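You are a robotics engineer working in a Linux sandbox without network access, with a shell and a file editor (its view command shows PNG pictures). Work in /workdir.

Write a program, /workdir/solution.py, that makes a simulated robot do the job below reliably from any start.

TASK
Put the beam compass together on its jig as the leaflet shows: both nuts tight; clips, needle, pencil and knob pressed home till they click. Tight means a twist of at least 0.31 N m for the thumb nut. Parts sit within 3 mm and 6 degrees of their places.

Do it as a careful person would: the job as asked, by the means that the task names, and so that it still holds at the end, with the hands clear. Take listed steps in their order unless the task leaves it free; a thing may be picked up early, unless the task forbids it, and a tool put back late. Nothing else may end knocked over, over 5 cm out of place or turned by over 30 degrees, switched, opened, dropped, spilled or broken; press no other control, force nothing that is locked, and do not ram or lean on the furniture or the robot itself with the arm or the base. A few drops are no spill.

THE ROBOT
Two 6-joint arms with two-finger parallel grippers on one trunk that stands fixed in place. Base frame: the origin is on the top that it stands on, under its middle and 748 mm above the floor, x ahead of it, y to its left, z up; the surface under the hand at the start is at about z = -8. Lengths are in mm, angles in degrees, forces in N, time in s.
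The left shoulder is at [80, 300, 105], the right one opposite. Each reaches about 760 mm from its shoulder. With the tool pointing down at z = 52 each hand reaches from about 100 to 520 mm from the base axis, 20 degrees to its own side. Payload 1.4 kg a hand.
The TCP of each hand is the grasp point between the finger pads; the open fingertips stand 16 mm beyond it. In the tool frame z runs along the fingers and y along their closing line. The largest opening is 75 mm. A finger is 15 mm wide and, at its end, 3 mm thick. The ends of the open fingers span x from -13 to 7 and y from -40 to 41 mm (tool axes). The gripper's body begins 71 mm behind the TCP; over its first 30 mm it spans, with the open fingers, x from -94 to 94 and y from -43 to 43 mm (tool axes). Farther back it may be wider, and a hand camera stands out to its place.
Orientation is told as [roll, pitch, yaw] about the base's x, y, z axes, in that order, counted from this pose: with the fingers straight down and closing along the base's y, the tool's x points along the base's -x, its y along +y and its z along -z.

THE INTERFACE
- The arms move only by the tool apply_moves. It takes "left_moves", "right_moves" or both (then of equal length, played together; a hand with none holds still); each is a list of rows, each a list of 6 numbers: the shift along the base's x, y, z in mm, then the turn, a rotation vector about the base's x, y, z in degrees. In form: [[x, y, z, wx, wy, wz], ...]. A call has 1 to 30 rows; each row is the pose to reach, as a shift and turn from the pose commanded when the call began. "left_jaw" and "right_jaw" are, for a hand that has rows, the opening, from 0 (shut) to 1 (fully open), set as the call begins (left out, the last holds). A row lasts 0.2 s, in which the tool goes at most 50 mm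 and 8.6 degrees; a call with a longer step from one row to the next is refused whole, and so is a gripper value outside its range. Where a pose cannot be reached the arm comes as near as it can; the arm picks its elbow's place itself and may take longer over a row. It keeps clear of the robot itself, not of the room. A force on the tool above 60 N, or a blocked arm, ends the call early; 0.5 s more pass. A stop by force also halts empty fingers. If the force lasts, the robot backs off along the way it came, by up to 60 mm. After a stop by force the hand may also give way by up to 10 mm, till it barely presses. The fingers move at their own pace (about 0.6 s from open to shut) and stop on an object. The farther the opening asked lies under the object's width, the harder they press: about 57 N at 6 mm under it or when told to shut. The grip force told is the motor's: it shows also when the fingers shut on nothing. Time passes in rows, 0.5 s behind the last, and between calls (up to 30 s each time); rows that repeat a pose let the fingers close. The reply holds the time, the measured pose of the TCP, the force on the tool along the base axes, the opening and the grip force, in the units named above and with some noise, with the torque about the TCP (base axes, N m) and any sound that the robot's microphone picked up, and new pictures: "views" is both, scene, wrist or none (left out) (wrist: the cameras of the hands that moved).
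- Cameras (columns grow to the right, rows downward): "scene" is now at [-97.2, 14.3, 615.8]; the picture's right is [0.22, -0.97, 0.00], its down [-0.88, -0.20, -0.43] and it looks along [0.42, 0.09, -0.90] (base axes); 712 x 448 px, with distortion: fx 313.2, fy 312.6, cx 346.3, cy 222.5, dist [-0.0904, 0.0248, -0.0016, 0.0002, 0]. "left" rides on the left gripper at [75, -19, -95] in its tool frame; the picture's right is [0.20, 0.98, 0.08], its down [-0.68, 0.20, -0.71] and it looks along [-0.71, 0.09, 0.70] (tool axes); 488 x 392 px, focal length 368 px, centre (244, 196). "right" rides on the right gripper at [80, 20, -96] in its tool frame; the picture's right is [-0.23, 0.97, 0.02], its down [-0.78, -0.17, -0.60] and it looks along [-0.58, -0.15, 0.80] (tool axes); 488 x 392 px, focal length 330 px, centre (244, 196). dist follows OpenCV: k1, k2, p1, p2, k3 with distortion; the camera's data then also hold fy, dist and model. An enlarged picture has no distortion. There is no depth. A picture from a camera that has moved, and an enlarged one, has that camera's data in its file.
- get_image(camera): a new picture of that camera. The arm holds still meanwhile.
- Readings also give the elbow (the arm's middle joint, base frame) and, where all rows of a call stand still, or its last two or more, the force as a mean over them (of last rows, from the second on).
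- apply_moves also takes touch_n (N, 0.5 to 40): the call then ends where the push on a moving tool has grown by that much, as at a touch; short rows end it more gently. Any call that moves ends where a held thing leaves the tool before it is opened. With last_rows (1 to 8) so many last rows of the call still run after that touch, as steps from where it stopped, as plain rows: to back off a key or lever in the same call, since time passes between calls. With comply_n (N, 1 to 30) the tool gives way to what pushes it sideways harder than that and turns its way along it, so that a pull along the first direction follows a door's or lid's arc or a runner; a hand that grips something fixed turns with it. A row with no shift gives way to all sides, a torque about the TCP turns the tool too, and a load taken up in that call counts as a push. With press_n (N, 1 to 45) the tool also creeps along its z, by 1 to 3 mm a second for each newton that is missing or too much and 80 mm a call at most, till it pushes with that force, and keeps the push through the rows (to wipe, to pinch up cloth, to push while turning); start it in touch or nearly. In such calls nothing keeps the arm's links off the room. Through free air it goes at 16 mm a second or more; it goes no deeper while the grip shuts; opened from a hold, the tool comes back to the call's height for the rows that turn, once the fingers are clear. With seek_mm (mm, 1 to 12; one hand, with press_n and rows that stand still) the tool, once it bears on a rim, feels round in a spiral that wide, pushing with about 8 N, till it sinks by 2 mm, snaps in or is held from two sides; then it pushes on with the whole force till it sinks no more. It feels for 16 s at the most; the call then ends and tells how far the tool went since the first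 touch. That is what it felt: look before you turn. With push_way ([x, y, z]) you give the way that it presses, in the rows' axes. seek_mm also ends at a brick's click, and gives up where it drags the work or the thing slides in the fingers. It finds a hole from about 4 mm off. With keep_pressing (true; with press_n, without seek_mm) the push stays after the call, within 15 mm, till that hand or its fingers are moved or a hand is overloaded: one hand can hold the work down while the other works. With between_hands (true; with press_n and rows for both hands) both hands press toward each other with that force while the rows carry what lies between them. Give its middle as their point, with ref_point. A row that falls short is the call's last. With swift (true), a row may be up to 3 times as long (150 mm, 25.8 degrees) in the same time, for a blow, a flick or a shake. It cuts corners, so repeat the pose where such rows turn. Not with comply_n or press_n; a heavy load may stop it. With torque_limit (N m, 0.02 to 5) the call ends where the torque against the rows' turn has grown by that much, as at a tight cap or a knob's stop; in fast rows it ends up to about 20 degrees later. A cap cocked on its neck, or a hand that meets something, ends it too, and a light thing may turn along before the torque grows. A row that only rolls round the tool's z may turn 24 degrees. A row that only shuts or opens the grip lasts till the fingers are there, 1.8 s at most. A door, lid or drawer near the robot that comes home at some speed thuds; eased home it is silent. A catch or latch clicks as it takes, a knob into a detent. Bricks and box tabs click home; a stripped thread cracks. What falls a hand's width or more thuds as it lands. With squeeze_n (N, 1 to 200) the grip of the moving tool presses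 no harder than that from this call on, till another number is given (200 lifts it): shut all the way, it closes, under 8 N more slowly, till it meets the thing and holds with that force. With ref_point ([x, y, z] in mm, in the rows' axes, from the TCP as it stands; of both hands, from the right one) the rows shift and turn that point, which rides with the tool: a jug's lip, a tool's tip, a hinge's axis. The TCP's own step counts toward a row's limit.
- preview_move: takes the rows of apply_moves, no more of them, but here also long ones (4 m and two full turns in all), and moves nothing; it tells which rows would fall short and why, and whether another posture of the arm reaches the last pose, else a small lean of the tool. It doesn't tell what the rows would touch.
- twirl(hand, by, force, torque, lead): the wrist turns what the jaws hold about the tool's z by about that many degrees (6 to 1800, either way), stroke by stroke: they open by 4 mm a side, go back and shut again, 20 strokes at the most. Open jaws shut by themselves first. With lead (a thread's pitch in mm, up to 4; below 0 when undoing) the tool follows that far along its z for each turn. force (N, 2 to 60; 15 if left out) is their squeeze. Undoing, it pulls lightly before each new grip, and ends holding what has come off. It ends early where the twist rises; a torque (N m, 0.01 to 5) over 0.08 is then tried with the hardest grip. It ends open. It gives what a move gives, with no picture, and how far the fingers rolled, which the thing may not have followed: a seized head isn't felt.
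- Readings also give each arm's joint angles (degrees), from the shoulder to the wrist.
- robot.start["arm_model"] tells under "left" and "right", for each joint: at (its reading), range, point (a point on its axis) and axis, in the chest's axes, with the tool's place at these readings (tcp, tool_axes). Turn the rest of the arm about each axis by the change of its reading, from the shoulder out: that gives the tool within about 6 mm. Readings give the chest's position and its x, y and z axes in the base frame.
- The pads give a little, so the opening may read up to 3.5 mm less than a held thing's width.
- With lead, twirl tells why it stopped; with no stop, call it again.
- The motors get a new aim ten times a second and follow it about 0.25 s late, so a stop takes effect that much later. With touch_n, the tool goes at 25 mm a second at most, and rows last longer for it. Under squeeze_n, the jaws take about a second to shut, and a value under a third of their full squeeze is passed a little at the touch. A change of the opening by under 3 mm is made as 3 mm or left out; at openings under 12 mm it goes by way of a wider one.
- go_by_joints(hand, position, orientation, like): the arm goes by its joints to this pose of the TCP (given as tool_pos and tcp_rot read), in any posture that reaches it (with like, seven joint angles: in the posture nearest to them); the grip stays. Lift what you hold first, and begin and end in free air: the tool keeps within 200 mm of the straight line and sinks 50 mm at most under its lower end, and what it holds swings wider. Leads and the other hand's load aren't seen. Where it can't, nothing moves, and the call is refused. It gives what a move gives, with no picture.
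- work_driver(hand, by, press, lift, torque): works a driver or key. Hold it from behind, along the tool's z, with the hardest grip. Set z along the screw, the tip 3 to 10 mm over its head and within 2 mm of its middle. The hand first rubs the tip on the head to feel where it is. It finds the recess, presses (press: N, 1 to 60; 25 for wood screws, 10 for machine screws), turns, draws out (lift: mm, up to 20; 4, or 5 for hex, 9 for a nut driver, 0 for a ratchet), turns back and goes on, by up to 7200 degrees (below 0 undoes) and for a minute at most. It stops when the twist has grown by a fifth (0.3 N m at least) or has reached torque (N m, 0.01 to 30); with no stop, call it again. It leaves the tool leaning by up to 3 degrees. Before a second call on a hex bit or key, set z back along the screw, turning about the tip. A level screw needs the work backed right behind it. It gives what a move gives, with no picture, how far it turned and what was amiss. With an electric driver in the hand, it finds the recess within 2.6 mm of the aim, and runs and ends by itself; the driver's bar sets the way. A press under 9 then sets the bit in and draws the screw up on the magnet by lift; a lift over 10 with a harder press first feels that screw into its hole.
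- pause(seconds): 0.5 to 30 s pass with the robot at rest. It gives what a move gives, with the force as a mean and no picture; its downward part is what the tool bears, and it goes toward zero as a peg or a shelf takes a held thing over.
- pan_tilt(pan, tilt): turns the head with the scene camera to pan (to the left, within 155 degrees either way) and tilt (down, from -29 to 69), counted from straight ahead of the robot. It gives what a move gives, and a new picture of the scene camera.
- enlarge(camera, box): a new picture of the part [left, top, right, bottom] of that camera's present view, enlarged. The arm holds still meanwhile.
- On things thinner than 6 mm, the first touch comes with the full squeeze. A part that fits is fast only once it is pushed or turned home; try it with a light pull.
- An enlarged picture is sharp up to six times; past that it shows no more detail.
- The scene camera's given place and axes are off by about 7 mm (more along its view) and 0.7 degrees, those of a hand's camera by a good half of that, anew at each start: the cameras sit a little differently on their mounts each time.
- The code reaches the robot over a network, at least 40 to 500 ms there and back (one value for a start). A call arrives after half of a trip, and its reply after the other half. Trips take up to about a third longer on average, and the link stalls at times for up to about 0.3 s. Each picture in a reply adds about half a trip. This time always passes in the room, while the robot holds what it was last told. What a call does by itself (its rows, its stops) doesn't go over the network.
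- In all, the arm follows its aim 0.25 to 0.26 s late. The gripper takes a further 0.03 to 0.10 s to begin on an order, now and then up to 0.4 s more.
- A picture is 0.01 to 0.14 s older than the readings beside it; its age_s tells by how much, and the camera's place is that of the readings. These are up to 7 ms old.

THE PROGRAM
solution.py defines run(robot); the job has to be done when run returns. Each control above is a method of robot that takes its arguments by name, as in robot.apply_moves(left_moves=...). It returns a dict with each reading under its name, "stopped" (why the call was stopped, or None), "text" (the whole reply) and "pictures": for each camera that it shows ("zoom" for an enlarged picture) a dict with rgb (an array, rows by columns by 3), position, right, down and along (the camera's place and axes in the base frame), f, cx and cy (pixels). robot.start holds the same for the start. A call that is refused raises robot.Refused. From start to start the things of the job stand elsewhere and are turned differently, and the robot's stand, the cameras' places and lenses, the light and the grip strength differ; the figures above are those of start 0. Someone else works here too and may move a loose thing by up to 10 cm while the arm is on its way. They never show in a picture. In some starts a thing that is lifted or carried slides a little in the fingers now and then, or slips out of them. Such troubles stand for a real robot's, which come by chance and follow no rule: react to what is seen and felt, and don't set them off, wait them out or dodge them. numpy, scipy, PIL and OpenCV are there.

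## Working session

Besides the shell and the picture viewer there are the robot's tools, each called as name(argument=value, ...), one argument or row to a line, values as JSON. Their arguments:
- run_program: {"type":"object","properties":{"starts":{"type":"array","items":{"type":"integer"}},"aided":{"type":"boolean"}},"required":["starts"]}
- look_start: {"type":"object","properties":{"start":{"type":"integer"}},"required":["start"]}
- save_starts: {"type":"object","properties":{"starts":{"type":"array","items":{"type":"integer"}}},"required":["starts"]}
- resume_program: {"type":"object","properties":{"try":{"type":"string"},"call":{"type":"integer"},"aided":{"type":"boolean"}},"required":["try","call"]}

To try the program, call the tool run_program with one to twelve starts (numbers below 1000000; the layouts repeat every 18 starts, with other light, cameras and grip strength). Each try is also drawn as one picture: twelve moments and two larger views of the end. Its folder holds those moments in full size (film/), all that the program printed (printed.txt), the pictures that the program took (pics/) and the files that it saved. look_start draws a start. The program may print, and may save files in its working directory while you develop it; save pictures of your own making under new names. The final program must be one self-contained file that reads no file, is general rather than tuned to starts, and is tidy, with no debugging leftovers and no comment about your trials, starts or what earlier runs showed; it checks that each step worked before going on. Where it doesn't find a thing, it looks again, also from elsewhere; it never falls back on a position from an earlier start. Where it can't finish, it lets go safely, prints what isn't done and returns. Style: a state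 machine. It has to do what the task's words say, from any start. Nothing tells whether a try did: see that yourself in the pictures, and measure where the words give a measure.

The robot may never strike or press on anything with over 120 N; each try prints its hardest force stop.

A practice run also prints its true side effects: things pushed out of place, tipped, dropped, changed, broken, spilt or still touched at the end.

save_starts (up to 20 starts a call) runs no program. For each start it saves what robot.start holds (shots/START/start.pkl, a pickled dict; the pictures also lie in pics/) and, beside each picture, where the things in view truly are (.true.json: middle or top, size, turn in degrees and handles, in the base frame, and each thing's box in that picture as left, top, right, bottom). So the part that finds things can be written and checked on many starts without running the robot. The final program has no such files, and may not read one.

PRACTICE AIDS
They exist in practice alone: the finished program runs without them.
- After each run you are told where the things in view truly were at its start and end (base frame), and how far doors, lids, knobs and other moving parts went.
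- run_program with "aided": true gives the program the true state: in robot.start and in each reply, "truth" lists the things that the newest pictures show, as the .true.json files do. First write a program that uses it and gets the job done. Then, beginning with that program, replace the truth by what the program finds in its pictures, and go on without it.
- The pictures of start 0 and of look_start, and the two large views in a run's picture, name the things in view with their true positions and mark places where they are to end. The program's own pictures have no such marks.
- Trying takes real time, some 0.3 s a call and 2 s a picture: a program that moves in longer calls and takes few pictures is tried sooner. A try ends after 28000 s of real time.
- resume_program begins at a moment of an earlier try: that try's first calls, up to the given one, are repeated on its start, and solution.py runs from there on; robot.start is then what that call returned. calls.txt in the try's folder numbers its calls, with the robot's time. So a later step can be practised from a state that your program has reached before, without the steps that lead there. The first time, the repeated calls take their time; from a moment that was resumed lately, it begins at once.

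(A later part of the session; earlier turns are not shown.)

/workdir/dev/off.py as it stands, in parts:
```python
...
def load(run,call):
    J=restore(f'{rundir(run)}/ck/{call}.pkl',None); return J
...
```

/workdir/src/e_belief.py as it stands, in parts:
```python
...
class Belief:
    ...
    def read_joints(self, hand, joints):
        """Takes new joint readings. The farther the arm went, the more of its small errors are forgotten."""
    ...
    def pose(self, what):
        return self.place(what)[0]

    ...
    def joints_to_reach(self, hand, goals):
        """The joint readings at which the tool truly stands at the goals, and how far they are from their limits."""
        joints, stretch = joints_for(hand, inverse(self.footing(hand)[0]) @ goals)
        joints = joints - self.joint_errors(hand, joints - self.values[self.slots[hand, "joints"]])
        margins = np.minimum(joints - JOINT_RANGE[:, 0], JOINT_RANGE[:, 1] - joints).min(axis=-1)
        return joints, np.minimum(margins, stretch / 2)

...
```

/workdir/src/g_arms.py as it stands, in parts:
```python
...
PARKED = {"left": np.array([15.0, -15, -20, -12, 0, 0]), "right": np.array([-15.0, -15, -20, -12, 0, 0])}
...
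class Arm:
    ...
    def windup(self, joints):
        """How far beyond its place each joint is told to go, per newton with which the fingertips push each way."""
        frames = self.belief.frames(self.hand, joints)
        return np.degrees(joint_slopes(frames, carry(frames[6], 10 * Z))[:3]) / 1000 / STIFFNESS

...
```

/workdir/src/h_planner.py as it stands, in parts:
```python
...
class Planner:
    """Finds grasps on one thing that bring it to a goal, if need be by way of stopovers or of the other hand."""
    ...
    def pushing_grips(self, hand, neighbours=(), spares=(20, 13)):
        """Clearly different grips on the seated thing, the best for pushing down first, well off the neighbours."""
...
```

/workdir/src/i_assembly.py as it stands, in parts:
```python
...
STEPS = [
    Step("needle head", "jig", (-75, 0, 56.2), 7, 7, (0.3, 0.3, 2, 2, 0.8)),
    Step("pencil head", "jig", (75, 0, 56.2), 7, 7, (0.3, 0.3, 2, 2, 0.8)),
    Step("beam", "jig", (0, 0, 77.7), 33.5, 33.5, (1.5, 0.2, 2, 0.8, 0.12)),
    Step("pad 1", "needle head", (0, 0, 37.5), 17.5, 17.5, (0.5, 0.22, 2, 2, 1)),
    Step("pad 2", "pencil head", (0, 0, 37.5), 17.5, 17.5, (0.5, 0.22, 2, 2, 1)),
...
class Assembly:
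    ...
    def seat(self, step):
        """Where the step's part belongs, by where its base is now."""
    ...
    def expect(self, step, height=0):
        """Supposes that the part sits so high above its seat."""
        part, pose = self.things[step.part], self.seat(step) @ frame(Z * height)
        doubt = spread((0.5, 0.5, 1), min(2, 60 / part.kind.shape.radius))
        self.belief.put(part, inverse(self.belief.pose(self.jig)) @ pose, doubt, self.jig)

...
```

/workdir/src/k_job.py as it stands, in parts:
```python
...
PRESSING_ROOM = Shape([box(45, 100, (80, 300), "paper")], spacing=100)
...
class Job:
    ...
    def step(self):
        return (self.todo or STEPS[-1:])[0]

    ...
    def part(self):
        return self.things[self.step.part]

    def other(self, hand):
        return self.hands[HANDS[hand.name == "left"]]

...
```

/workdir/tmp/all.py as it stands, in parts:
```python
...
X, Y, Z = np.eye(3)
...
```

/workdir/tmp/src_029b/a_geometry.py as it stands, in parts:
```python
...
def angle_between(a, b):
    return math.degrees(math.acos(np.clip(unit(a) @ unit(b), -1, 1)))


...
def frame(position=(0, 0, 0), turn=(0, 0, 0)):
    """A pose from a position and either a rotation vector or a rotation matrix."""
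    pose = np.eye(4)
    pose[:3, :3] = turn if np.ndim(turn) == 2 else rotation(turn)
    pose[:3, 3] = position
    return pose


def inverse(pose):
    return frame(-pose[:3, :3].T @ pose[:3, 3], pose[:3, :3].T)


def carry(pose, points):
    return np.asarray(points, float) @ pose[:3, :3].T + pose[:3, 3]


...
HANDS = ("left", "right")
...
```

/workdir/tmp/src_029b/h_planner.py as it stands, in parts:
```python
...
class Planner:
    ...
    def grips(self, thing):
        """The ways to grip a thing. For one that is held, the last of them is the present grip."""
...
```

```bash
cd /workdir && cat src/g_arms.py
```

```text
# --------------------------------------------------------------------------- moving

JOINT_SIGNS = {"left": np.array([-1, 1, 1, 1, 1, 1]), "right": np.array([1, 1, 1, 1, -1, -1])}
JOINT_ZEROS = np.array([0, -0.12, 90, 90, 90, 0])
FRICTION_LAG = np.array([0.48, 0.35, 0.35, 0.7, 0.6, 0.65])
LAG_PER_LOAD = np.array([0, 0.122, 0.122, 0.2, 1.05, 0])
SLOWNESS = np.array([0, 0, 0, 0.6, 0.7, 0.7])
SHORT_PULSE_GAIN = np.array([0.3, 0.35, 0.5, 0.3, 0.25, 0.35])
LONG_PULSE_GAIN = np.array([0.8, 1, 1, 0.85, 0.72, 0.8])
STIFFNESS = np.array([1.35, 1.35, 1.35, 0.15, 0.15, 0.15])
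PARKED = {"left": np.array([15.0, -15, -20, -12, 0, 0]), "right": np.array([-15.0, -15, -20, -12, 0, 0])}
MOST_ROWS = 30
MOST_WINDUP = 24.5  # degrees; a joint that trails its command by much more counts as blocked


class Trouble(Exception):
    """A step cannot go on as planned."""


class Stopped(Trouble):
    """The robot ended a move early."""


class Missing(Trouble):
    """A thing is not where it was believed to be."""

    def __init__(self, thing):
        super().__init__(thing)
        self.thing = thing

    def __str__(self):
        return f"the {self.thing.name} is not where it should be"


class Unreachable(Missing):
    """A thing cannot be moved on from where it is believed to be."""

    def __str__(self):
        return f"no hand can bring the {self.thing.name} to its place"


class Link:
    """The robot's controls and its latest readings."""

    def __init__(self, robot):
        self.robot, self.reading, self.clicked = robot, robot.start, False

    def call(self, name, **arguments):
        try:
            reply = getattr(self.robot, name)(**arguments)
        except self.robot.Refused as refusal:
            raise Trouble(f"{name} was refused: {refusal}") from refusal
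        if "left_tool_pos" in reply:
            self.reading = reply
        self.clicked |= bool(re.search("heard.*(snap|click)", reply["text"]))
        return reply

    def tool(self, hand):
        roll, pitch, yaw = self.reading[f"{hand}_tcp_rot"]
        axes = rotation(Z * yaw) @ rotation(Y * pitch) @ rotation(X * roll) @ FINGERS_DOWN
        return frame(self.reading[f"{hand}_tool_pos"], axes)

    def joints(self, hand):
        """The joint readings, made finer by the reading of the tool's place."""
        joints = (np.delete(self.reading[f"{hand}_joint angles"], 2) - JOINT_ZEROS) * JOINT_SIGNS[hand]
        frames = link_frames(hand, joints)
        slopes, miss = joint_slopes(frames, frames[6, :3, 3])[:3], (self.tool(hand) - frames[6])[:3, 3]
        return joints + slopes.T @ np.linalg.solve(slopes @ slopes.T + 9 * np.eye(3), miss)

    def opening(self, hand):
        return self.reading[f"{hand}_opening"]

    def force(self, hand):
        return np.array(self.reading[f"{hand}_wrist_force"])

    def moment(self, hand):
        return np.array(self.reading[f"{hand}_moment"])


def finger_probes():
    """Balls (x, y, z, radius) over the finger on the side of +y, with the jaws shut."""
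    sections = np.array([(*xs, *ys, z) for xs, ys, z in FINGER_SECTIONS])
    balls = []
    for z in (15.8, 13, 9, 4, -2, -9, -17, -26, -36, -47, -59, -70):
        x0, x1, y0, y1 = (np.interp(z, sections[:, 4], column) for column in sections.T[:4])
        xs = np.linspace(x0, x1, 2 + int((x1 - x0) / (6 - z / 10)))
        balls += [(x, y, z, (16 - z) / 20) for x in xs for y in (y0, y1)]
    return np.array(balls)


class Room:
    """Tells how far an arm and its load keep from everything else."""

    FINGER = finger_probes()
    GRIPPER = [(x, y, -88, 22) for x in (-79, -53, -27, -1) for y in (-28, 0, 28)] + [(-44, 0, -130, 42)]
    GRIPPER += [(-89, y, z, 10) for y in (-39, 0, 39) for z in (-75, -95, -115)]

    def __init__(self, belief, eyes, jig):
        self.belief, self.eyes, self.jig = belief, eyes, jig
        self.fixtures = [(MAST, frame(), 1)] + [(PEDESTAL, frame(foot), 1) for foot in ARM_FOOT.values()]

    def table(self):
        return self.belief.pose(self.jig) if self.jig.located else frame()

    def obstacles(self, hand, ignored=(), with_arm=True):
        things = [(shape, self.belief.pose(thing), self.belief.size(thing))
                  for thing in self.belief.located() if (hand is None or thing.carrier != hand) and thing not in ignored
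                  for shape in (thing.kind.shape, thing.kind.fittings) if shape]
        other_arm = [(shape, pose, 1) for other in HANDS if other != hand for shape, pose in self.eyes.body(other)]
        return things + self.fixtures + (other_arm if with_arm else [])

    def hand_probes(self, hand, opening):
        camera = carry(self.eyes.mount[hand], -14 * Z)
        bracket = [(*(camera * (share, share, 1)), radius) for share, radius in ((0.3, 20), (0.6, 22), (1, 30))]
        finger = self.FINGER + np.multiply.outer(opening, [(0, 0.5, 0, 0)])
        body = np.zeros(finger.shape[:-2] + (1, 1)) + (self.GRIPPER + bracket)
        return np.concatenate([finger, finger * (1, -1, 1, 1), body], axis=-2)

    def load_probes(self, thing, pose):
        points = carry(pose, thinned(thing.kind.shape.points, 120) * self.belief.scale)
        return np.c_[points, np.zeros(len(points))]

    def distances(self, points, obstacles, reach):
        """Distance of each point from the table and the obstacles; exact up to its reach."""
        nearest, reach = carry(inverse(self.table()), points)[:, 2], np.float32(reach)
        low, high = points.min(axis=0), points.max(axis=0)
        for shape, pose, size in obstacles:
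            middle = carry(pose, shape.middle * size)
            if length(middle - np.clip(middle, low, high)) < shape.radius * size + reach.max():
                local = np.float32(carry(inverse(pose), points) / size)
                outside = np.maximum.reduce([*(np.abs(local - shape.middle) - (shape.high - shape.low) / 2).T])
                near = np.flatnonzero(outside * size < reach)
                for solid in shape.solids if len(near) else ():
                    nearest[near] = np.minimum(nearest[near], solid.distance(local[near]) * size)
        return nearest

    def gaps(self, hand, joints, probes, obstacles, widest):
        """The narrowest gap at each row of joint angles; exact up to the widest that matters."""
        frames, points, radii = self.belief.frames(hand, np.atleast_2d(joints)), [], []
        for link, balls in {6: probes, **ARM_PROBES}.items():
            points.append(balls[..., :3] @ frames[:, link, :3, :3].transpose(0, 2, 1) + frames[:, link, None, :3, 3])
            radii.append(np.broadcast_to(balls[..., 3], points[-1].shape[:2]))
        points, radii = np.hstack(points).reshape(-1, 3), np.hstack(radii).ravel()
        return (self.distances(points, obstacles, radii + widest) - radii).reshape(len(frames), -1).min(axis=1)

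    def sight(self, hand, joints, points, obstacles):
        """How far, up to 15 mm, the camera's line of sight to a point keeps clear at each row of joint angles."""
        cameras = (self.belief.frames(hand, np.atleast_2d(joints))[:, 6] @ self.eyes.mount[hand])[:, :3, 3]
        lines = np.linspace(points, cameras, 24)[5:]
        return np.minimum(self.distances(lines.reshape(-1, 3), obstacles, 15).reshape(len(lines), -1).min(axis=0), 15)


class Arm:
    """Moves one arm to true poses, leading each joint by the lag that its friction causes."""

    def __init__(self, hand, link, belief, room):
        self.hand, self.link, self.belief, self.room = hand, link, belief, room
        self.told, self.ways = link.tool(hand), np.zeros(6)
        self.lags = {way: FRICTION_LAG.copy() for way in (-1, 1)}
        belief.read_joints(hand, link.joints(hand))

    @property
    def joints(self):
        return self.belief.links[self.hand]

    @property
    def motors(self):
        return self.belief.joints[self.hand]

    @property
    def pose(self):
        return self.belief.pose(self.hand)

    @property
    def opening(self):
        return self.link.opening(self.hand)

    def held(self):
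        return [thing for thing in self.belief.located() if thing.carrier == self.hand]

    def call(self, name, **arguments):
        reply = self.link.call(name, **arguments)
        self.belief.read_joints(self.hand, self.link.joints(self.hand))
        return reply

    def relax(self):
        """Tells the arm to stay where it is, which ends every push and makes its commanded pose known."""
        reading, told = self.link.reading, self.link.tool(self.hand)
        try:
            self.call("go_by_joints", hand=self.hand, position=reading[f"{self.hand}_tool_pos"],
                      orientation=reading[f"{self.hand}_tcp_rot"], like=reading[f"{self.hand}_joint angles"])
        except Trouble:
            if length(self.link.force(self.hand)) > 12:
                return
        self.told = told

    def rows(self, poses):
        """Poses as rows that count from the commanded pose, their turns running on beyond half a circle."""
        rows = [np.zeros(6)]
        for pose in poses:
            row = step_between(self.told, pose)
            beyond = row - np.r_[0, 0, 0, 360 * unit(row[3:])]
            rows.append(min(row, beyond, key=lambda each: length(each - rows[-1])))
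        return {f"{self.hand}_moves": np.array(rows[1:]).tolist()}

    def play(self, commands, opening=None, **options):
        """Commands these joint angles, one row each."""
        if opening is not None:
            options[f"{self.hand}_jaw"] = float(np.clip(opening / WIDEST_OPENING, 0, 1))
        poses = tool_pose(self.hand, np.clip(commands, *JOINT_RANGE.T))
        for part in np.array_split(poses, math.ceil(len(poses) / MOST_ROWS)):
            steps = [step_between(*pair) for pair in zip([self.told, *part], part)]
            swift = any(length(step[:3]) > 48 or length(step[3:]) > 8.2 for step in steps)
            reply = self.call("apply_moves", **self.rows(part), swift=swift, **options)
            self.told = part[-1]
            if reply["stopped"] or "short" in reply["text"]:
                self.relax()
                raise Stopped(f"the {self.hand} arm did not get there: {reply['stopped'] or 'out of reach'}")
        return reply

    def reaches(self, *tools):
        """Whether the robot itself finds up to three tool poses clear of its body and its other arm."""
        goals = np.clip(self.belief.joints_to_reach(self.hand, np.array(tools))[0], *JOINT_RANGE.T)
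        poses = tool_pose(self.hand, np.vstack([np.linspace(self.motors, self.raised(goals[0], 80), 7), goals]))
        return not re.search(r"short: row [\d, ]*(8|9|10)", self.link.call("preview_move", **self.rows(poses))["text"])

    def lead(self, motors, share=1):
        """How far a command runs ahead of the motors to make up for this share of their friction, which grows with load."""
        loaded = LAG_PER_LOAD * joint_loads(self.hand, motors)
        return share * self.ways * (np.where(self.ways > 0, self.lags[1], self.lags[-1]) + np.abs(loaded)) - 0.28 * loaded

    def resting(self, steps=0):
        """A command that leaves the motors at rest so far from where they are, at the end of their slack."""
        return self.motors + steps + self.lead(self.motors, 0.3)

    def set_jaw(self, opening, **options):
        self.play([self.resting()] * 3, opening, **options)

    def follow(self, waypoints, pace, opening=None, free=True, **options):
        """Goes through these joint angles at a pace in mm per row."""
        corners = np.vstack([self.joints, waypoints])
        fine = np.vstack([np.linspace(a, b, 9)[1:] for a, b in zip(corners, corners[1:])])
        fine = np.vstack([corners[:1], fine])
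        poses = tool_pose(self.hand, fine)
        shifts, turns = np.linalg.norm([step_between(*pair).reshape(2, 3) for pair in zip(poses, poses[1:])], axis=2).T
        spans = np.maximum(shifts, 4.8 * np.maximum(turns, np.abs(np.diff(fine, axis=0)).max(axis=1)))
        way = np.r_[0, np.cumsum(spans + 1e-6)]
        shares = np.linspace(0, 1, math.ceil(1.2 * way[-1] / pace) + 1)[1:]
        shares -= 0.2 * np.sin(2 * np.pi * shares) / (2 * np.pi)
        path = np.array([np.interp(shares * way[-1], way, column) for column in fine.T]).T
        commands, reached, idle, dwell = [], self.joints, np.full(6, np.inf), 4 if pace > 12 else 2
        for joints in [*path, *[path[-1]] * (dwell + 1)]:
            step = np.where(np.abs(joints - reached) > np.where(idle, 0.15, 0.03), joints - reached, 0)
            self.ways, reached, idle = np.where(step, np.sign(step), self.ways), reached + step, np.where(step, 0, idle + 1)
            motors = np.where(idle < np.inf, reached + self.ways * BACKLASH, self.motors)
            commands.append(motors + self.lead(motors, np.where(idle > dwell, 0.3, 1)) + np.clip(SLOWNESS * step, -1, 1))
        self.play(commands, opening, **options)
        if free:
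            self.learn(0.6 * (idle <= dwell + 2) * (reached - self.joints) * self.ways)

    def slide(self, goal, pace=5, **options):
        """Moves the tool along a straight line."""
        count = 1 + int(length(step_between(self.pose, goal)) / 12)
        poses = np.array([blend(self.pose, goal, k / count) for k in range(1, count + 1)])
        joints = np.clip(self.belief.joints_to_reach(self.hand, poses)[0], *(JOINT_RANGE + (1, -1)).T)
        self.follow(joints, pace, **options)

    def circle(self, goal, radius):
        """Leads the command once round a pose, which pulls a caught tool gently to all sides."""
        poses = np.array([*(moved(goal, shift) for shift in circle(radius, 0, sides=10)), goal])
        self.play(self.belief.joints_to_reach(self.hand, poses)[0])

    def raised(self, joints, height):
        """Joint angles with the wrist higher and nearer to the shoulder, the tool turned as little as may be."""
        pose = tool_pose(self.hand, joints)
        outward = (link_frames(self.hand, joints)[3, :3, 3] - ARM_FOOT[self.hand]) * (1, 1, 0)
        inward = np.clip((length(outward) - 280) / 200, 0, 1) * max(height - 50, 0)
        return np.clip(joints_for(self.hand, moved(pose, Z * height - unit(outward) * inward))[0],
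                       *(JOINT_RANGE + (3, -3)).T)

    def gaps(self, joints, opening):
        """The narrowest gap, up to 30 mm, that the arm and its load have at each row of joint angles."""
        probes = [self.room.hand_probes(self.hand, max(self.opening, opening or 0))]
        probes = np.vstack(probes + [self.room.load_probes(thing, thing.pose) for thing in self.held()])
        return self.room.gaps(self.hand, joints, probes, self.room.obstacles(self.hand), 30)

    def travel(self, goal, opening=None):
        """Goes to joint angles through free air, drawing back and rising as far as is needed."""
        ends, routes = self.gaps([self.joints, goal], opening), []
        back = np.clip(self.belief.joints_to_reach(self.hand, self.pose @ frame(-45 * Z))[0], *(JOINT_RANGE + (1, -1)).T)
        for first, height in itertools.product((self.joints, back), (0, 40, 80, 130, 190, 260)):
            corners = [self.joints, first, *(self.raised(end, height) for end in (first, goal) if height), goal]
            path = np.vstack([np.linspace(a, b, 3 + int(np.abs(b - a).max() / 3)) for a, b in zip(corners, corners[1:])])
            places = tool_pose(self.hand, path)[:, :3, 3]
            wanted = [gap - 1 + 0.3 * np.linalg.norm((places - end) * (1, 1, 0.1), axis=1)
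                      for gap, end in zip(ends, places[[0, -1]])]
            gaps = self.gaps(path, opening)
            routes.append((max((np.minimum(np.minimum(*wanted), 25) - gaps).max(), 0), gaps.min(), corners[1:]))
            if routes[-1][0] == 0:
                break
        _, narrowest, corners = min(routes, key=lambda route: route[0])
        if narrowest < min(ends[0] - 2, max(ends[1] - 2, -2), 4):
            raise Trouble(f"the {self.hand} arm has no free way")
        self.follow(corners, 33, opening)

    def nudge(self, steps):
        """Turns the joints by small steps, with pulses just beyond their friction."""
        before, moving, short = self.motors, steps != 0, np.abs(steps) < 0.3
        self.ways = np.where(moving, np.sign(steps), self.ways)
        gain, rest = np.where(short, SHORT_PULSE_GAIN, LONG_PULSE_GAIN), self.resting(steps)
        extra = np.minimum(np.abs(steps) * (1 / gain - 1), np.where(short, 1.2, 0.2))
        pulse = np.where(moving, before + steps + self.lead(before) + self.ways * extra, rest)
        self.play([pulse] + [np.where(short, rest, pulse)] * (0 if short.all() else 3) + [rest])
        self.learn(moving * (before + steps - self.motors) * self.ways * np.where(short, 1.2, 0.7))

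    def learn(self, shortfall):
        for way, lags in self.lags.items():
            lags += (self.ways == way) * np.clip(shortfall, -0.5, 0.5)
            np.clip(lags, FRICTION_LAG - 0.4, FRICTION_LAG + 0.9, out=lags)

    def correct(self, miss, point, tolerance):
        """Takes away a small shift and turn of a point on the tool, sparing the joints that cannot step so finely."""
        slopes = joint_slopes(self.belief.frames(self.hand, self.joints), point)
        slopes, miss, choices = np.linalg.solve(tolerance, slopes), np.linalg.solve(tolerance, miss), []
        scatter = np.sum(slopes ** 2, axis=0) * np.array([0.12, 0.12, 0.14, 0.05, 0.05, 0.08]) ** 2
        for used in list(itertools.product((0, 1), repeat=6))[1:]:
            steps = np.linalg.solve((slopes * used).T @ (slopes * used) + 0.02 * np.eye(6), (slopes * used).T @ miss)
            choices.append((np.sum((slopes @ steps - miss) ** 2) + scatter @ used, steps))
        steps = min(choices, key=lambda each: each[0])[1]
        if np.abs(steps).max() > 2.5:
            self.follow([self.joints + steps], 4)
        else:
            self.nudge(0.85 * steps)

    def lowering(self, point):
        """How a point on the tool moves, for each mm that it sinks, when the shoulder alone lowers it."""
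        slopes = joint_slopes(self.belief.frames(self.hand, self.joints), point)[:, 1]
        return slopes / -slopes[2]

    def dip(self, point, depth, pace=2):
        """Lowers or lifts a point with the shoulder alone, so that the other joints keep their aim."""
        self.follow([self.joints + np.eye(6)[1] * length(self.lowering(point)[3:]) * depth], pace, free=depth < 0)

    def windup(self, joints):
        """How far beyond its place each joint is told to go, per newton with which the fingertips push each way."""
        frames = self.belief.frames(self.hand, joints)
        return np.degrees(joint_slopes(frames, carry(frames[6], 10 * Z))[:3]) / 1000 / STIFFNESS

    def wound(self, joints, force):
        """The command that pushes with a force, which is slanted where the wrist cannot be wound up so far."""
        windup = self.windup(joints)
        wrist = force @ windup[:, 3:5]
        slant = np.linalg.lstsq(windup[:2, 3:5].T, np.clip(wrist, -MOST_WINDUP, MOST_WINDUP) - wrist, rcond=0.1)[0]
        return joints + np.clip((force + np.r_[np.clip(slant, -15, 15), 0]) @ windup, -MOST_WINDUP, MOST_WINDUP)

    def can_push(self, tool, standoff, force):
        """Whether the robot lets the tool come to a pose and push down there with this force."""
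        wound, back = self.wound(self.belief.joints_to_reach(self.hand, tool)[0], -force * Z), tool @ frame(-Z * standoff)
        return self.reaches(moved(back, 45 * Z), back, self.belief.frames(self.hand, wound)[6])

    def push(self, joints, force):
        """Winds the joints up, or back, until the tool pushes with this force."""
        start, goal = joints_for(self.hand, self.told)[0], self.wound(joints, force)
        ramp = np.linspace(start, goal, 2 + int(np.abs(goal - start).max() / 2.5))
        self.play([*ramp[1:], goal, goal])
```

```bash
cd /workdir && grep -E "^(819|823|851|855|891|931) " runs/047_start171/log.txt | grep CALL | cut -c1-520; sed -n 1,60p dev/off.py | cut -c1-220; grep -n "ARM_BODY\|ARM_PROBES\|^MAST\|^PEDESTAL\|^ARM_FOOT\|^JOINT_RANGE\|^CAMERA_BODY" -A3 src/[abc]*.py | cut -c1-200 | head -50
```

```text
819 1150s   CALL apply_moves {'swift': False, 'right_jaw': 0.4672} right hand out of reach, approached as far as the arm can: row 10 (row 10: the arm would meet the other arm; short by 4.0 mm and 0.0 degrees)
823 1156s   CALL apply_moves {'swift': False} right hand out of reach, approached as far as the arm can: row 10 (row 10: the arm would meet the other arm; short by 10.0 mm and 1.0 degrees) | the right wrist leant on something, up to 4 N
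851 1198s   CALL apply_moves {'swift': False, 'right_jaw': 0.4672} right hand out of reach, approached as far as the arm can: row 11 (row 11: the arm would meet the other arm; short by 3.0 mm and 0.0 degrees)
855 1201s   CALL apply_moves {'swift': False} right hand out of reach, approached as far as the arm can: row 1 (row 1: the arm would meet the other arm; short by 19.0 mm and 2.0 degrees)
891 1251s   CALL apply_moves {'swift': False, 'right_jaw': 0.4672} right hand out of reach, approached as far as the arm can: row 18 (row 18: the arm would meet the robot's body; short by 7.0 mm and 1.0 degrees)
931 1305s   CALL apply_moves {'swift': False, 'right_jaw': 0.4672} right hand out of reach, approached as far as the arm can: row 18 (row 18: the arm would meet the robot's body; short by 4.0 mm and 0.0 degrees)
# exec this: loads src and harness, gives load(run,call)
import glob,os,sys,types
os.chdir('/workdir/tmp')
for f in sorted(glob.glob('/workdir/src/*.py'))+['/workdir/dev/harness.py']: exec(compile(open(f).read(),f,'exec'))
sys.path.insert(0,'/workdir/dev'); from ov import rundir
def load(run,call):
    J=restore(f'{rundir(run)}/ck/{call}.pkl',None); return J
def picfile(r,n):
    d=rundir(r); C=[int(l.split()[0]) for l in open(d+'/calls.txt') if 'enlarge' in l]; P=sorted(int(f.split('_')[0]) for f in os.listdir(d+'/pics') if f.endswith('zoom.png'))
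    return f'{d}/pics/{P[C.index(n)-len(C)]:03d}_zoom' if n in C else None
def picture(J,r,n,cam):
    import json
    f=picfile(r,n)
    if not f: return None
    d=json.load(open(f+'.json')); d['rgb']=cv2.imread(f+'.png')[...,::-1].copy()
    if cam!='scene' and length(np.array(d['position'])-(J.link.tool(cam)@J.eyes.mount[cam])[:3,3])>3: return None
    return Picture(cam,d,J.eyes.white[cam],camera_pose(d) if cam=='scene' else J.eyes.mount[cam])
def at(r,n,cam):
    """The job from the last checkpoint, with the hand put where picture n was taken."""
    import json
    J=load(r,max(c for c in(int(f[:-4]) for f in os.listdir(rundir(r)+'/ck')) if c<=max(n,0)) if n>60 else sorted(int(f[:-4]) for f in os.listdir(rundir(r)+'/ck'))[1]); f=picfile(r,n)
    d=json.load(open(f+'.json')); d['rgb']=cv2.imread(f+'.png')[...,::-1].copy()
    for h in HANDS: J.belief.read_joints(h,joints_for(h,camera_pose(d)@inverse(J.eyes.mount[h]))[0] if h==cam else PARKED[h])
    return J,Picture(cam,d,J.eyes.white[cam],camera_pose(d) if cam=='scene' else J.eyes.mount[cam])
src/a_geometry.py:88:ARM_FOOT = {"left": np.array([60.0, 300.0, 105.0]), "right": np.array([60.0, -300.0, 105.0])}
src/a_geometry.py-89-LINKS = np.array([[0, 0, 0], [20, 0, 0], [0, 0, 264], [245, 0, 60], [0, 0, -74], [0, 0, 0]], float)
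src/a_geometry.py-90-JOINT_AXES = (2, 1, 1, 1, 0, 2)
src/a_geometry.py:91:JOINT_RANGE = np.array([[-145, 145], [-88, 118], [-88, 85], [-178, -2], [-88, 88], [-118, 118]], float)
src/a_geometry.py-92-FINGERS_DOWN = np.diag([-1.0, 1.0, -1.0])
src/a_geometry.py-93-WRIST_TO_TOOL = frame((-44, 0, -166.3), FINGERS_DOWN)
src/a_geometry.py-94-
--
src/c_parts.py:210:CAMERA_BODY = Shape([box(17, 17, (-30, -1), "black")], spacing=20)
src/c_parts.py:211:ARM_BODY = {
src/c_parts.py-212-    1: Shape([box(40, 40, (-30, 300), "paper")], spacing=50),
src/c_parts.py-213-    2: Shape([box((-30, 275), 38, (15, 95), "paper")], spacing=50),
src/c_parts.py-214-    3: Shape([box((-35, 70), 35, (-105, 30), "black"), box((70, 103), 28, (-100, -46), "black")], spacing=50),
--
src/c_parts.py:218:ARM_PROBES = {2: np.array([(x, 0, 60, 48) for x in (60, 120, 180, 245)]),
src/c_parts.py-219-              3: np.array([(20, 0, -65, 58), (82, 0, -72, 33)])}
src/c_parts.py:220:MAST = Shape([turned([(55, -20), (55, 20)], "black", (20, 0)), box((-60, 48), 28, (0, 130), "black"),
src/c_parts.py-221-              box((-220, 5), 28, (130, 700), "black")], spacing=100)
src/c_parts.py:222:PEDESTAL = Shape([turned([(48, -125), (48, 43)], "black"), box(38, 102, (-125, -93), "black")], spacing=100)
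```

View /workdir/runs/047_start171/film.png

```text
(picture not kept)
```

```bash
cd /workdir && cat > exp/br.py <<'E'
exec(open('/workdir/dev/off.py').read())
for a in sys.argv[1:]:
    r,c=a.split('@'); J=load(r,int(c))
    presser, beam = J.hands[J.step.presser], J.things["beam"]
    for h in HANDS: J.belief.read_joints(h,PARKED[h])
    kept_free = PRESSING_ROOM, J.assembly.seat(J.step) @ frame(Z * J.part.kind.grips[0].point[2]), 1
    h=J.other(presser).name
    print(a,J.step.part,'jig',J.belief.pose(J.jig)[:3,3].round(),J.belief.scale)
    for m in Planner(J.room, beam).pushing_grips(h, [kept_free]):
        T=J.belief.pose(beam)@m.tool
        q,mg=J.belief.joints_to_reach(h,T)
        tip=carry(inverse(J.belief.pose(J.jig))@T,16*Z)
        print(h,round(m.cost,1),q.round(),round(float(mg),1),'tip',tip.round(),'lean',round(angle_between(T[:3,2],-Z)),'standoff',round(m.standoff), J.belief.joints_to_reach(h,T@frame(-Z*m.standoff))[0].round())
E
grep "CHECKPOINT brace" runs/042_start153/log.txt | head -3; python3 exp/br.py 047:171@812 042:153@$(grep "CHECKPOINT brace" runs/042_start153/log.txt | head -1 | cut -d' ' -f1); sed -n 95,144p src/a_geometry.py; grep -E "^(81[2-9]|82[0-3]) " runs/047_start171/log.txt | cut -c1-200
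```

```text
707 1159s CHECKPOINT brace clip 1 cpu 68
840 1357s CHECKPOINT brace clip 2 cpu 87
951 1532s CHECKPOINT brace needle cpu 92
047:171@812 clip 1 jig [358. 322.  -8.] 0.9423363601806404
right 32.0 [  79.   76.  -42. -125.  -60.   89.] 12.0 tip [33. -0. 81.] lean 90 standoff 23 [  81.   73.  -35. -129.  -62.   90.]
042:153@707 clip 1 jig [299.  28.  -3.] 0.9981897499184692
right 7.3 [ 47.   3.  23. -61.  18.  25.] 58.6 tip [15.  0. 84.] lean 37 standoff 36 [ 45.  -2.  22. -53.  20.  26.]
right 13.8 [ 52.  17.   1. -32.   7.  25.] 30.3 tip [34.  0. 82.] lean 15 standoff 25 [ 51.  16.  -3. -27.   7.  25.]
right 27.4 [  81.   40.   38. -170.  -70.   91.] 8.2 tip [-36.   0.  86.] lean 91 standoff 18 [  84.   40.   39. -171.  -72.   91.]

def link_frames(hand, joints):
    """Frames of the six links and of the tool, (..., 7, 4, 4), for joint angles (..., 6)."""
    joints = np.radians(joints)
    steps = np.zeros(joints.shape + (4, 4)) + np.eye(4)
    steps[..., :3, 3] = LINKS
    pose, frames = frame(ARM_FOOT[hand]), []
    for k, axis in enumerate(JOINT_AXES):
        i, j = (axis + 1) % 3, (axis + 2) % 3
        step = steps[..., k, :, :]
        step[..., i, i] = step[..., j, j] = np.cos(joints[..., k])
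        step[..., j, i] = np.sin(joints[..., k])
        step[..., i, j] = -step[..., j, i]
        pose = pose @ step
        frames.append(pose)
    return np.stack(frames + [pose @ WRIST_TO_TOOL], axis=-3)


def tool_pose(hand, joints):
    return link_frames(hand, joints)[..., 6, :, :]


def joint_axes(frames):
    return np.stack([frames[..., k, :3, axis] for k, axis in enumerate(JOINT_AXES)], axis=-2)


def joint_slopes(frames, point):
    """Shift of a point that rides on the tool, and turn of the tool, per degree of each joint."""
    axes = joint_axes(frames)
    return np.vstack([np.radians(np.cross(axes, point - frames[:6, :3, 3])).T, axes.T])


def joints_for(hand, poses):
    """Joint angles (elbow up) for tool poses, and the mm by which the arm could still stretch."""
    wrist = poses @ inverse(WRIST_TO_TOOL)
    x, y, z = np.moveaxis(wrist[..., :3, 3] - ARM_FOOT[hand], -1, 0)
    swing = np.arctan2(y, x)
    cos, sin = np.cos(swing)[..., None], np.sin(swing)[..., None]
    ahead = cos * wrist[..., 0, :3] + sin * wrist[..., 1, :3]
    aside = cos * wrist[..., 1, :3] - sin * wrist[..., 0, :3]
    pitch = np.arctan2(ahead[..., 2], wrist[..., 2, 2])
    lean = -np.arcsin(np.clip(aside[..., 2], -1, 1))
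    roll = np.arctan2(aside[..., 0], aside[..., 1])
    out = np.hypot(x, y) - LINKS[1, 0] - LINKS[4, 2] * np.sin(pitch)
    up = z - LINKS[4, 2] * np.cos(pitch)
    upper, fore, span = LINKS[2, 2], length(LINKS[3]), np.hypot(out, up)
    shoulder = np.arctan2(out, up) - np.arccos(np.clip((upper**2 + span**2 - fore**2) / (2 * upper * span), -1, 1))
    elbow = np.arctan2(out - upper * np.sin(shoulder), up - upper * np.cos(shoulder)) - math.atan2(*LINKS[3, ::2])
    joints = np.stack([swing, shoulder, elbow - shoulder, pitch - elbow, lean, roll], axis=-1)
    return np.degrees(joints), upper + fore - span
812 1132s    see scene jig True [0.88 e0.90 b0.90 c0.96 sh0.20 su1] d 0.1mm 0.1deg
812 1132s    see scene beam True [0.72 e0.87 b0.92 c0.60 sh0.38 su2] d 0.1mm 0.3deg
812 1132s    see scene clip 1 True [0.77 e0.78 b0.78 c0.99 sh0.63 su4] d 0.6mm 0.3deg
812 1132s VERIFY clip 1 [ 0.5 -0.1  1.4 -0.5 -1.  -0. ]
812 1132s CHECKPOINT brace clip 1 cpu 109
817 1147s    see right jig True [0.83 e0.85 b0.85 c0.98 sh0.24 su3] d 4.7mm 0.6deg
817 1147s    see right needle head True [0.76 e0.78 b0.79 c0.95 sh0.43 su0] d 0.2mm 0.2deg
817 1147s    see right pencil head True [0.85 e0.86 b0.86 c1.00 sh0.09 su2] d 0.9mm 0.3deg
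817 1147s    see right pad 1 True [0.80 e0.81 b0.81 c1.00 sh0.34 su1] d 0.9mm 3.1deg
817 1147s    see right pad 2 True [0.76 e0.76 b0.76 c1.00 sh0.28 su2] d 1.3mm 2.5deg
817 1147s    see right nut 1 True [0.80 e0.81 b0.81 c0.96 sh0.51 su1] d 0.6mm 0.3deg
817 1147s    see right nut 2 True [0.87 e0.87 b0.87 c1.00 sh1.00 su2] d 1.2mm 1.9deg
817 1147s    see right clip 1 True [0.71 e0.72 b0.75 c0.97 sh0.23 su0] d 0.0mm 0.0deg
817 1147s    see right knob None  d 0.0mm 0.0deg
818 1147s    see right beam True [0.79 e0.83 b0.84 c0.93 sh0.34 su4] d 0.5mm 0.3deg
819 1150s   CALL apply_moves {'swift': False, 'right_jaw': 0.4672} right hand out of reach, approached as far as the arm can: row 10 (row 10: the arm would meet the other arm; short by 4.0 mm and 0.0 
820 1151s TROUBLE brace the right arm did not get there: out of reach
820 1151s CHECKPOINT recover clip 1 cpu 110
823 1156s   CALL apply_moves {'swift': False} right hand out of reach, approached as far as the arm can: row 10 (row 10: the arm would meet the other arm; short by 10.0 mm and 1.0 degrees) | the right
```

```bash
cd /workdir && ls shots | tr '\n' ' '; echo; for d in runs/04[0-7]_*; do echo -n "${d#runs/} "; grep -m1 SURVEY $d/log.txt | sed 's/.*SURVEY//' | grep -o "jig\[[^]]*\]"; done 2>/dev/null | sed 's/_start/:/; s/  */ /g; s/\.//g' | tr '\n' ';'; python3 - <<'E'
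import json,glob
out=[]
for s in range(200):
    fs=glob.glob(f'/workdir/shots/{s}/pics/*.true.json')
    for f in fs:
        d=json.load(open(f)); d=d if isinstance(d,list) else d.get('things',d)
        j=[t for t in d if t['name']=='compass jig']
        if j: out.append((s,[round(v) for v in (j[0].get('centre') or j[0].get('middle'))[:2]])); break
print(out)
E
```

```text
0 1 10 11 12 13 14 15 16 17 18 19 2 20 21 22 23 24 25 26 27 28 29 3 30 31 32 33 34 35 36 39 4 5 6 7 8 9 
040:136 jig[286 78 32];040:137 jig[273 27 37];040:138 jig[249 67 34];040:139 jig[327 71 36];040:141 jig[296 4 38];040:142 jig[ 301 -120 36];040:143 jig[309 -64 35];040:144 jig[304 61 38];040:145 jig[333 218 38];040:146 jig[279 9 38];041:147 jig[319 24 35];041:148 jig[301 42 33];041:149 jig[257 -9 34];041:150 jig[294 43 36];041:151 jig[ 323 -123 32];041:152 jig[292 33 35];041:153 jig[356 334 28];041:154 jig[286 72 33];041:156 jig[260 66 32];041:158 jig[234 26 36];042:148 jig[301 42 33];042:149 jig[257 -8 34];042:152 jig[291 35 35];042:153 jig[292 32 30];042:154 jig[286 72 33];042:156 jig[260 66 33];042:158 jig[234 28 35];043:156 044_start154 045_start149 046_start149 047_start162 jig[305 60 38];047:163 jig[354 221 35];047:167 jig[309 -51 33];047:169 jig[ 326 -122 35];047:171 jig[346 325 32];047:172 jig[276 67 35];047:174 jig[238 66 33];047:176 jig[240 25 35];047:177 jig[283 7 38];047:179 jig[306 -53 36];[(6, [293, 56]), (7, [323, -125]), (9, [344, 324]), (13, [332, 64]), (16, [308, -133]), (17, [313, -56]), (23, [309, -49]), (24, [293, 56]), (25, [323, -125]), (27, [344, 324]), (31, [332, 64]), (34, [308, -133]), (35, [313, -56])]
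```

```bash
cd /workdir && ls runs/042_start153 runs/041_start153; for r in 041 042; do grep SURVEY runs/${r}_start153/log.txt | sed 's/  */ /g; s/\.\]/]/g; s/\. / /g' | cut -c1-420; cat runs/${r}_start153/printed.txt | head; done; grep -c . runs/042_start153/calls.txt; grep SURVEY runs/042_start152/log.txt | sed 's/  */ /g; s/\.\]/]/g; s/\. / /g' | cut -c1-420
```

```text
runs/041_start153:
calls.txt
ck
film
film.png
lags.txt
log.txt
ov
pics
printed.txt
solution.py

runs/042_start153:
calls.txt
ck
film
film.png
lags.txt
log.txt
ov
pics
printed.txt
solution.py
80 88s SURVEY 0.956 jig[356 334 28] leaflet[634 247 117] beam board[335 50 13] needle head[492 419 9] pencil head MISSING pencil[223 69 52] needle[244 119 52] pad 1[435 657 -12] pad 2[413 579 -6] nut 1[347 533 -12] nut 2 MISSING clip 1[415 49 -10] clip 2[339 40 -8] knob[438 214 -20] beam[323 3 11] head board[430 604 -14]
BRACE: the right hand finds no grip on the beam
BRACE: the right hand finds no grip on the beam
BRACE: the right hand finds no grip on the beam
BRACE: the right hand finds no grip on the beam
BRACE: the right hand finds no grip on the beam
BRACE: the right hand finds no grip on the beam
BRACE: the right hand finds no grip on the beam
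crashed
56 53s SURVEY 1.006 jig[292 32 30] leaflet[602 -37 120] beam board[ 286 -229 15] needle head[459 184 12] pencil head[458 328 16] pencil[ 172 -209 51] needle[ 194 -154 49] pad 1[350 343 6] pad 2[336 268 6] nut 1[286 243 -2] nut 2[270 361 -3] clip 1[ 365 -227 -6] clip 2[ 287 -232 1] knob[364 -88 -9] beam[ 277 -272 9] head board[350 302 -13]
PRESS: the left arm did not get there: out of reach
The compass is assembled.
1365
72 61s SURVEY 1.044 jig[291 35 35] leaflet[592 45 120] beam board[ 387 -257 20] needle head[383 147 15] pencil head[370 304 19] pencil[ 267 -297 58] needle[ 251 -246 53] pad 1[259 332 7] pad 2[269 260 9] nut 1[174 124 -7] nut 2[189 347 -4] clip 1[ 234 -132 -3] clip 2[ 234 -132 -2] knob[421 -58 -10] beam[ 406 -309 6] head board[270 295 -8]
```

View /workdir/runs/042_start153/film.png

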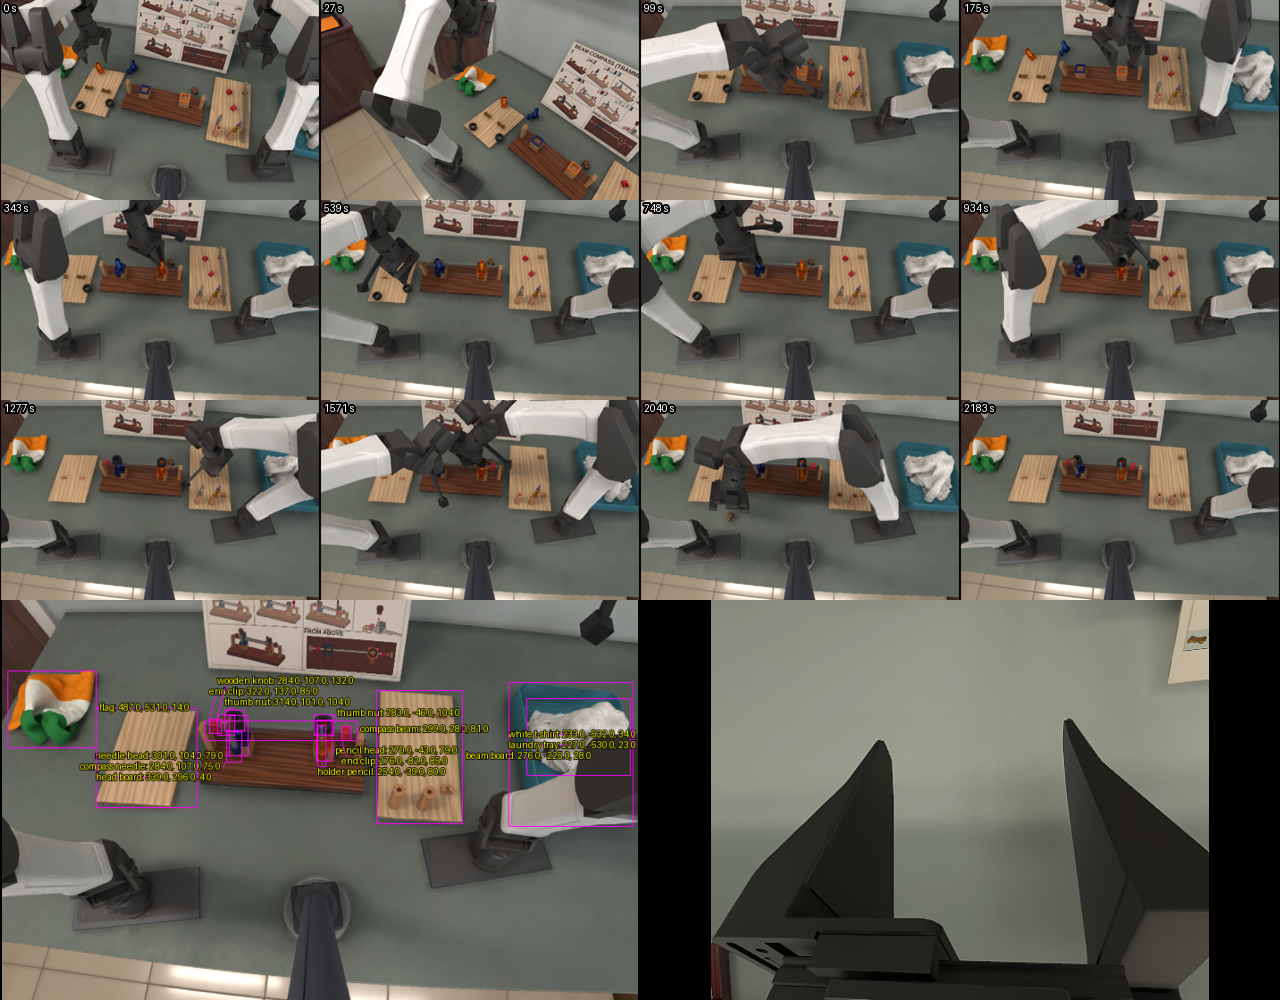

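```bash
cd /workdir && grep -n "^BEAM = \|^CLIP = \|^JIG = \|^NUT = \|^KNOB = " -A7 src/c_parts.py | cut -c1-170 | head -60; grep -n "def pin_kind" -A16 src/c_parts.py | cut -c1-170; cat > exp/br2.py <<'E'
exec(open('/workdir/dev/off.py').read())
for a in sys.argv[1:]:
    r,c=a.split('@'); J=load(r,int(c))
    for h in HANDS: J.belief.read_joints(h,PARKED[h])
    print(a,'jig',J.belief.pose(J.jig)[:3,3].round(),J.belief.scale)
    for s in STEPS:
        J.assembly.expect(s)
        if s.fastening!='press': continue
        t=J.things[s.part]
        for h in HANDS:
            try: ms=Planner(J.room,t).pushing_grips(h)
            except Trouble as e: print(' ',e); continue
            for m in ms[:2]:
                T=J.belief.pose(t)@m.tool; q,mg=J.belief.joints_to_reach(h,T); arm=J.hands[h].arm
                print(' ',s.part,h,round(m.cost,1),q.round(),round(float(mg),1),'lean',round(angle_between(T[:3,2],-Z)),'windup/30N',(-30*Z@arm.windup(q)).round())
E
python3 exp/br2.py 047:171@812 047:163@$(grep "CHECKPOINT brace" runs/047_start163/log.txt | head -1 | cut -d' ' -f1)
```

```text
177:JIG = Kind(jig_shape(), [(UPRIGHT, 360)])
178-BEAM_BOARD, HEAD_BOARD = beam_board_kind(), head_board_kind(75, 107)
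179-LEAFLET = Kind(Shape([box(210, 148.5, (-3, 0), "paper")], spacing=5), [((60, 0, 0), 360)], scaled=False)
180-NEEDLE_HEAD, PENCIL_HEAD = head_kind("blue"), head_kind("orange")
181:BEAM = Kind(beam_shape(), [(UPRIGHT, 180), ((90, 0, 0), 360)],
182-            [Grip((x, 0, 9), Y, 6, 6.5) for x in range(-54, 55, 18)]
183-            + [Grip((x, 0, 8), Z, 16, 2, 2) for x in (-80, -65, -35, 35, 65, 80)], [(0, 0, 180)], flat=True)
184-PAD = Kind(pad_shape(), [(UPRIGHT, 180), ((90, 0, 0), 180)], [Grip((0, 0, 4.5), X, 32, 3.5)],
185-           [(0, 0, 180), (0, 180, 0), (180, 0, 0)], flat=True)
186:NUT = Kind(nut_shape(), [(UPRIGHT, 1), ((30, 0, 0), 360), ((90, 0, 0), 180)], [Grip((0, 0, 8), Y, 32, 5.5)],
187-           [(180, 0, 0)], round=True)
188:CLIP = Kind(clip_shape(), [((0, 90, 0), 360), ((90, 0, 0), 360), (UPRIGHT, 180), ((180, 0, 0), 180)],
189-            [Grip((0, 0, 13), Y, 16, 4), Grip((0, 0, 14), X, 14, 3), Grip((0, 0, 10), Z, 20, 5, 2),
190-             Grip((0, 0, 3), Y, 16, 3.5, 3)], [(0, 0, 180)], (UPRIGHT, (0, 90, 0)), flat=True, stubby=True)
191-NEEDLE, PENCIL = pin_kind(needle_shape()), pin_kind(pencil_shape())
192:KNOB = Kind(knob_shape(), [((84, 0, 0), 360), (UPRIGHT, 1), ((180, 0, 0), 1)], [Grip((0, 0, 20), Y, 24, 7)],
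193-            stands=(UPRIGHT, (84, 0, 0)), round=True, stubby=True)
194-
195-
196-# --------------------------------------------------------------------------- the robot's own body
197-
198-FINGER_SECTIONS = (((-84, 6.3), (4.6, 28.6), -71), ((-54.75, 6.2), (2.57, 18.9), -39.5),
199-                   ((-29.5, 5.9), (0.61, 7.53), -11.55), ((-6.15, 5.84), (-0.2, 2.98), 14.5),
157:def pin_kind(shape):
158-    return Kind(shape, [(UPRIGHT, 1), ((90, 0, 0), 360)], [Grip((0, 0, 80), Y, 12, 10), Grip((0, 0, 80), Y, 12, 4, 2.5)],
159-                stands=((90, 0, 0),), crown=Shape(shape.solids[-2:], spacing=1), round=True)
160-
161-
162-def beam_board_kind():
163-    holders = [turned([(10.8, 8), (10.8, 64)], "pine", seat[:2]) for seat in HOLDER_SEATS]
164-    bores = [(circle(4.7, 64, seat[:2]), Z) for seat in HOLDER_SEATS]
165-    cradles = with_mirror(Y, box((36, 62), (75, 102), (8, 17), "pine"), box((36, 45), (75, 102), (17, 26), "pine"),
166-                          box((53, 62), (75, 102), (17, 26), "pine"))
167-    return Kind(Shape([slab(75, (-142.5, 142.5), (1, 8), "pine"), *holders], bores, spacing=1.5), [(UPRIGHT, 360)],
168-                fittings=Shape(holders + cradles, spacing=20))
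169-
170-
171-def head_board_kind(across, along):
172-    pad_rests = with_mirror(X, box((across / 2 - 11, across / 2 + 12), 11, (8, 16), "pine"))
173-    return Kind(Shape([slab(across, (-along, along), (1, 8), "pine")]), [(UPRIGHT, 180)],
047:171@812 jig [358. 322.  -8.] 0.9423363601806404
  clip 1 left 0.4 [ 26.  21.  -4. -18.   2.  50.] 15.7 lean 0 windup/30N [-0.  7.  5. -5.  7. -0.]
  clip 1 left 7.0 [ 16.   9.  11. -31.  22.  58.] 29.3 lean 23 windup/30N [-0.  7.  6.  5. -5. -0.]
  the right hand finds no grip on the clip 1
  clip 2 left 0.8 [-26.   6.  15. -21.   2. -78.] 19.3 lean 0 windup/30N [-0.  6.  5. -2. -9.  0.]
  clip 2 left 2.2 [-23.   6.  14. -16.  24. 100.] 13.6 lean 23 windup/30N [-0.  6.  5. -2. -5. -0.]
  clip 2 right 6.9 [ 59.  50. -46. -41.  13.  14.] 9.4 lean 38 windup/30N [ 0. 13.  8. 22. -4. -0.]
  needle left 1.8 [ 30.  -0.  22. -24.  -5. 106.] 11.7 lean 7 windup/30N [-0.  6.  6.  5. 13. -0.]
  needle left 2.9 [ 23. -10.  30. -46. -15. -33.] 44.3 lean 30 windup/30N [-0.  6.  7. 15.  5.  0.]
  the right hand finds no grip on the needle
  pencil left 3.2 [-10. -22.  40. -48.   1.  -3.] 45.5 lean 30 windup/30N [-0.  5.  8. 17.  0.  0.]
  pencil left 7.0 [-17. -19.  36. -43.  19.  30.] 40.6 lean 30 windup/30N [-0.  5.  7. 15. -5.  0.]
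  pencil right 18.1 [ 75.  53. -44. -54. -45. -39.] 10.9 lean 60 windup/30N [ 0. 13.  8. 24. 16.  0.]
  knob left 0.1 [ 18.   8.   2. -18.   2.  -2.] 15.7 lean 8 windup/30N [-0.  6.  5. -2. -0.  0.]
  knob left 0.3 [ 19.   8.   2. -17.   6.  26.] 14.8 lean 8 windup/30N [-0.  6.  5. -2.  2.  0.]
  knob right 72.3 [  73.   69.  -50. -110.  -24.   -1.] 7.2 lean 90 windup/30N [ 0. 16. 11. 47.  0.  0.]
047:163@677 jig [364. 225.  -9.] 1.0114264121032817
  clip 1 left 0.7 [ 16.  18.  -0. -17.  -6.  60.] 15.3 lean 8 windup/30N [ 0.  7.  5. -8. 12. -0.]
  clip 1 left 4.8 [   6.   13.    4.  -14.  -14. -111.] 6.7 lean 15 windup/30N [ 0.  7.  5. -2.  1.  0.]
  the right hand finds no grip on the clip 1
  clip 2 left 0.7 [-45.  19.  -1. -17.   5. -60.] 14.8 lean 7 windup/30N [ -0.   7.   5.  -8. -11.   0.]
  clip 2 left 4.9 [-36.  14.   3. -14.  13. 112.] 6.5 lean 15 windup/30N [-0.  7.  5. -2. -1. -0.]
  clip 2 right 1.2 [ 57.  39. -34. -31.   6.  16.] 17.8 lean 22 windup/30N [ 0. 10.  7. 10. -2. -0.]
  clip 2 right 14.2 [ 53.  19.   7. -72.  14.  15.] 65.3 lean 45 windup/30N [ 0. 10.  9. 27. -5. -0.]
  needle left 3.8 [  2. -10.  26. -41.  -6. -16.] 39.1 lean 23 windup/30N [ 0.  6.  7. 11.  1. -0.]
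  needle left 6.8 [ 22.  -6.  31. -31. -22.  99.] 19.1 lean 23 windup/30N [ 0.  5.  6.  4. 21. -0.]
  needle right 34.1 [ 74.  54. -40. -78. -41. -22.] 13.2 lean 68 windup/30N [ 0. 14.  9. 34. 10. -0.]
  pencil left 3.7 [-32.  -9.  26. -41.   6.  16.] 39.0 lean 23 windup/30N [-0.  6.  7. 11. -2. -0.]
  pencil left 6.6 [-52.  -5.  29. -31.  21. -98.] 19.6 lean 23 windup/30N [ -0.   5.   6.   4. -21.   0.]
  pencil right 7.4 [ 76.  46. -36. -22. -30. 106.] 11.8 lean 30 windup/30N [ 0. 11.  7.  9. 24.  0.]
  pencil right 8.0 [ 69.  40. -34. -34. -30. -48.] 17.4 lean 38 windup/30N [ 0. 11.  7. 15. 11. -0.]
  knob left 0.1 [  0.   5.   3. -18.  -0.  -0.] 16.5 lean 8 windup/30N [ 0.  6.  5. -2.  0. -0.]
  knob left 0.3 [ -2.   5.   4. -18.  -4. -28.] 15.6 lean 8 windup/30N [ 0.  6.  5. -2. -2.  0.]
  knob right 30.7 [ 78.  60. -46. -91. -63. -17.] 8.8 lean 83 windup/30N [ 0. 14.  9. 30.  9. -0.]
  knob right 32.0 [ 74.  56. -51. -69. -40. -22.] 6.5 lean 68 windup/30N [ 0. 14.  9. 34. 10. -0.]
```

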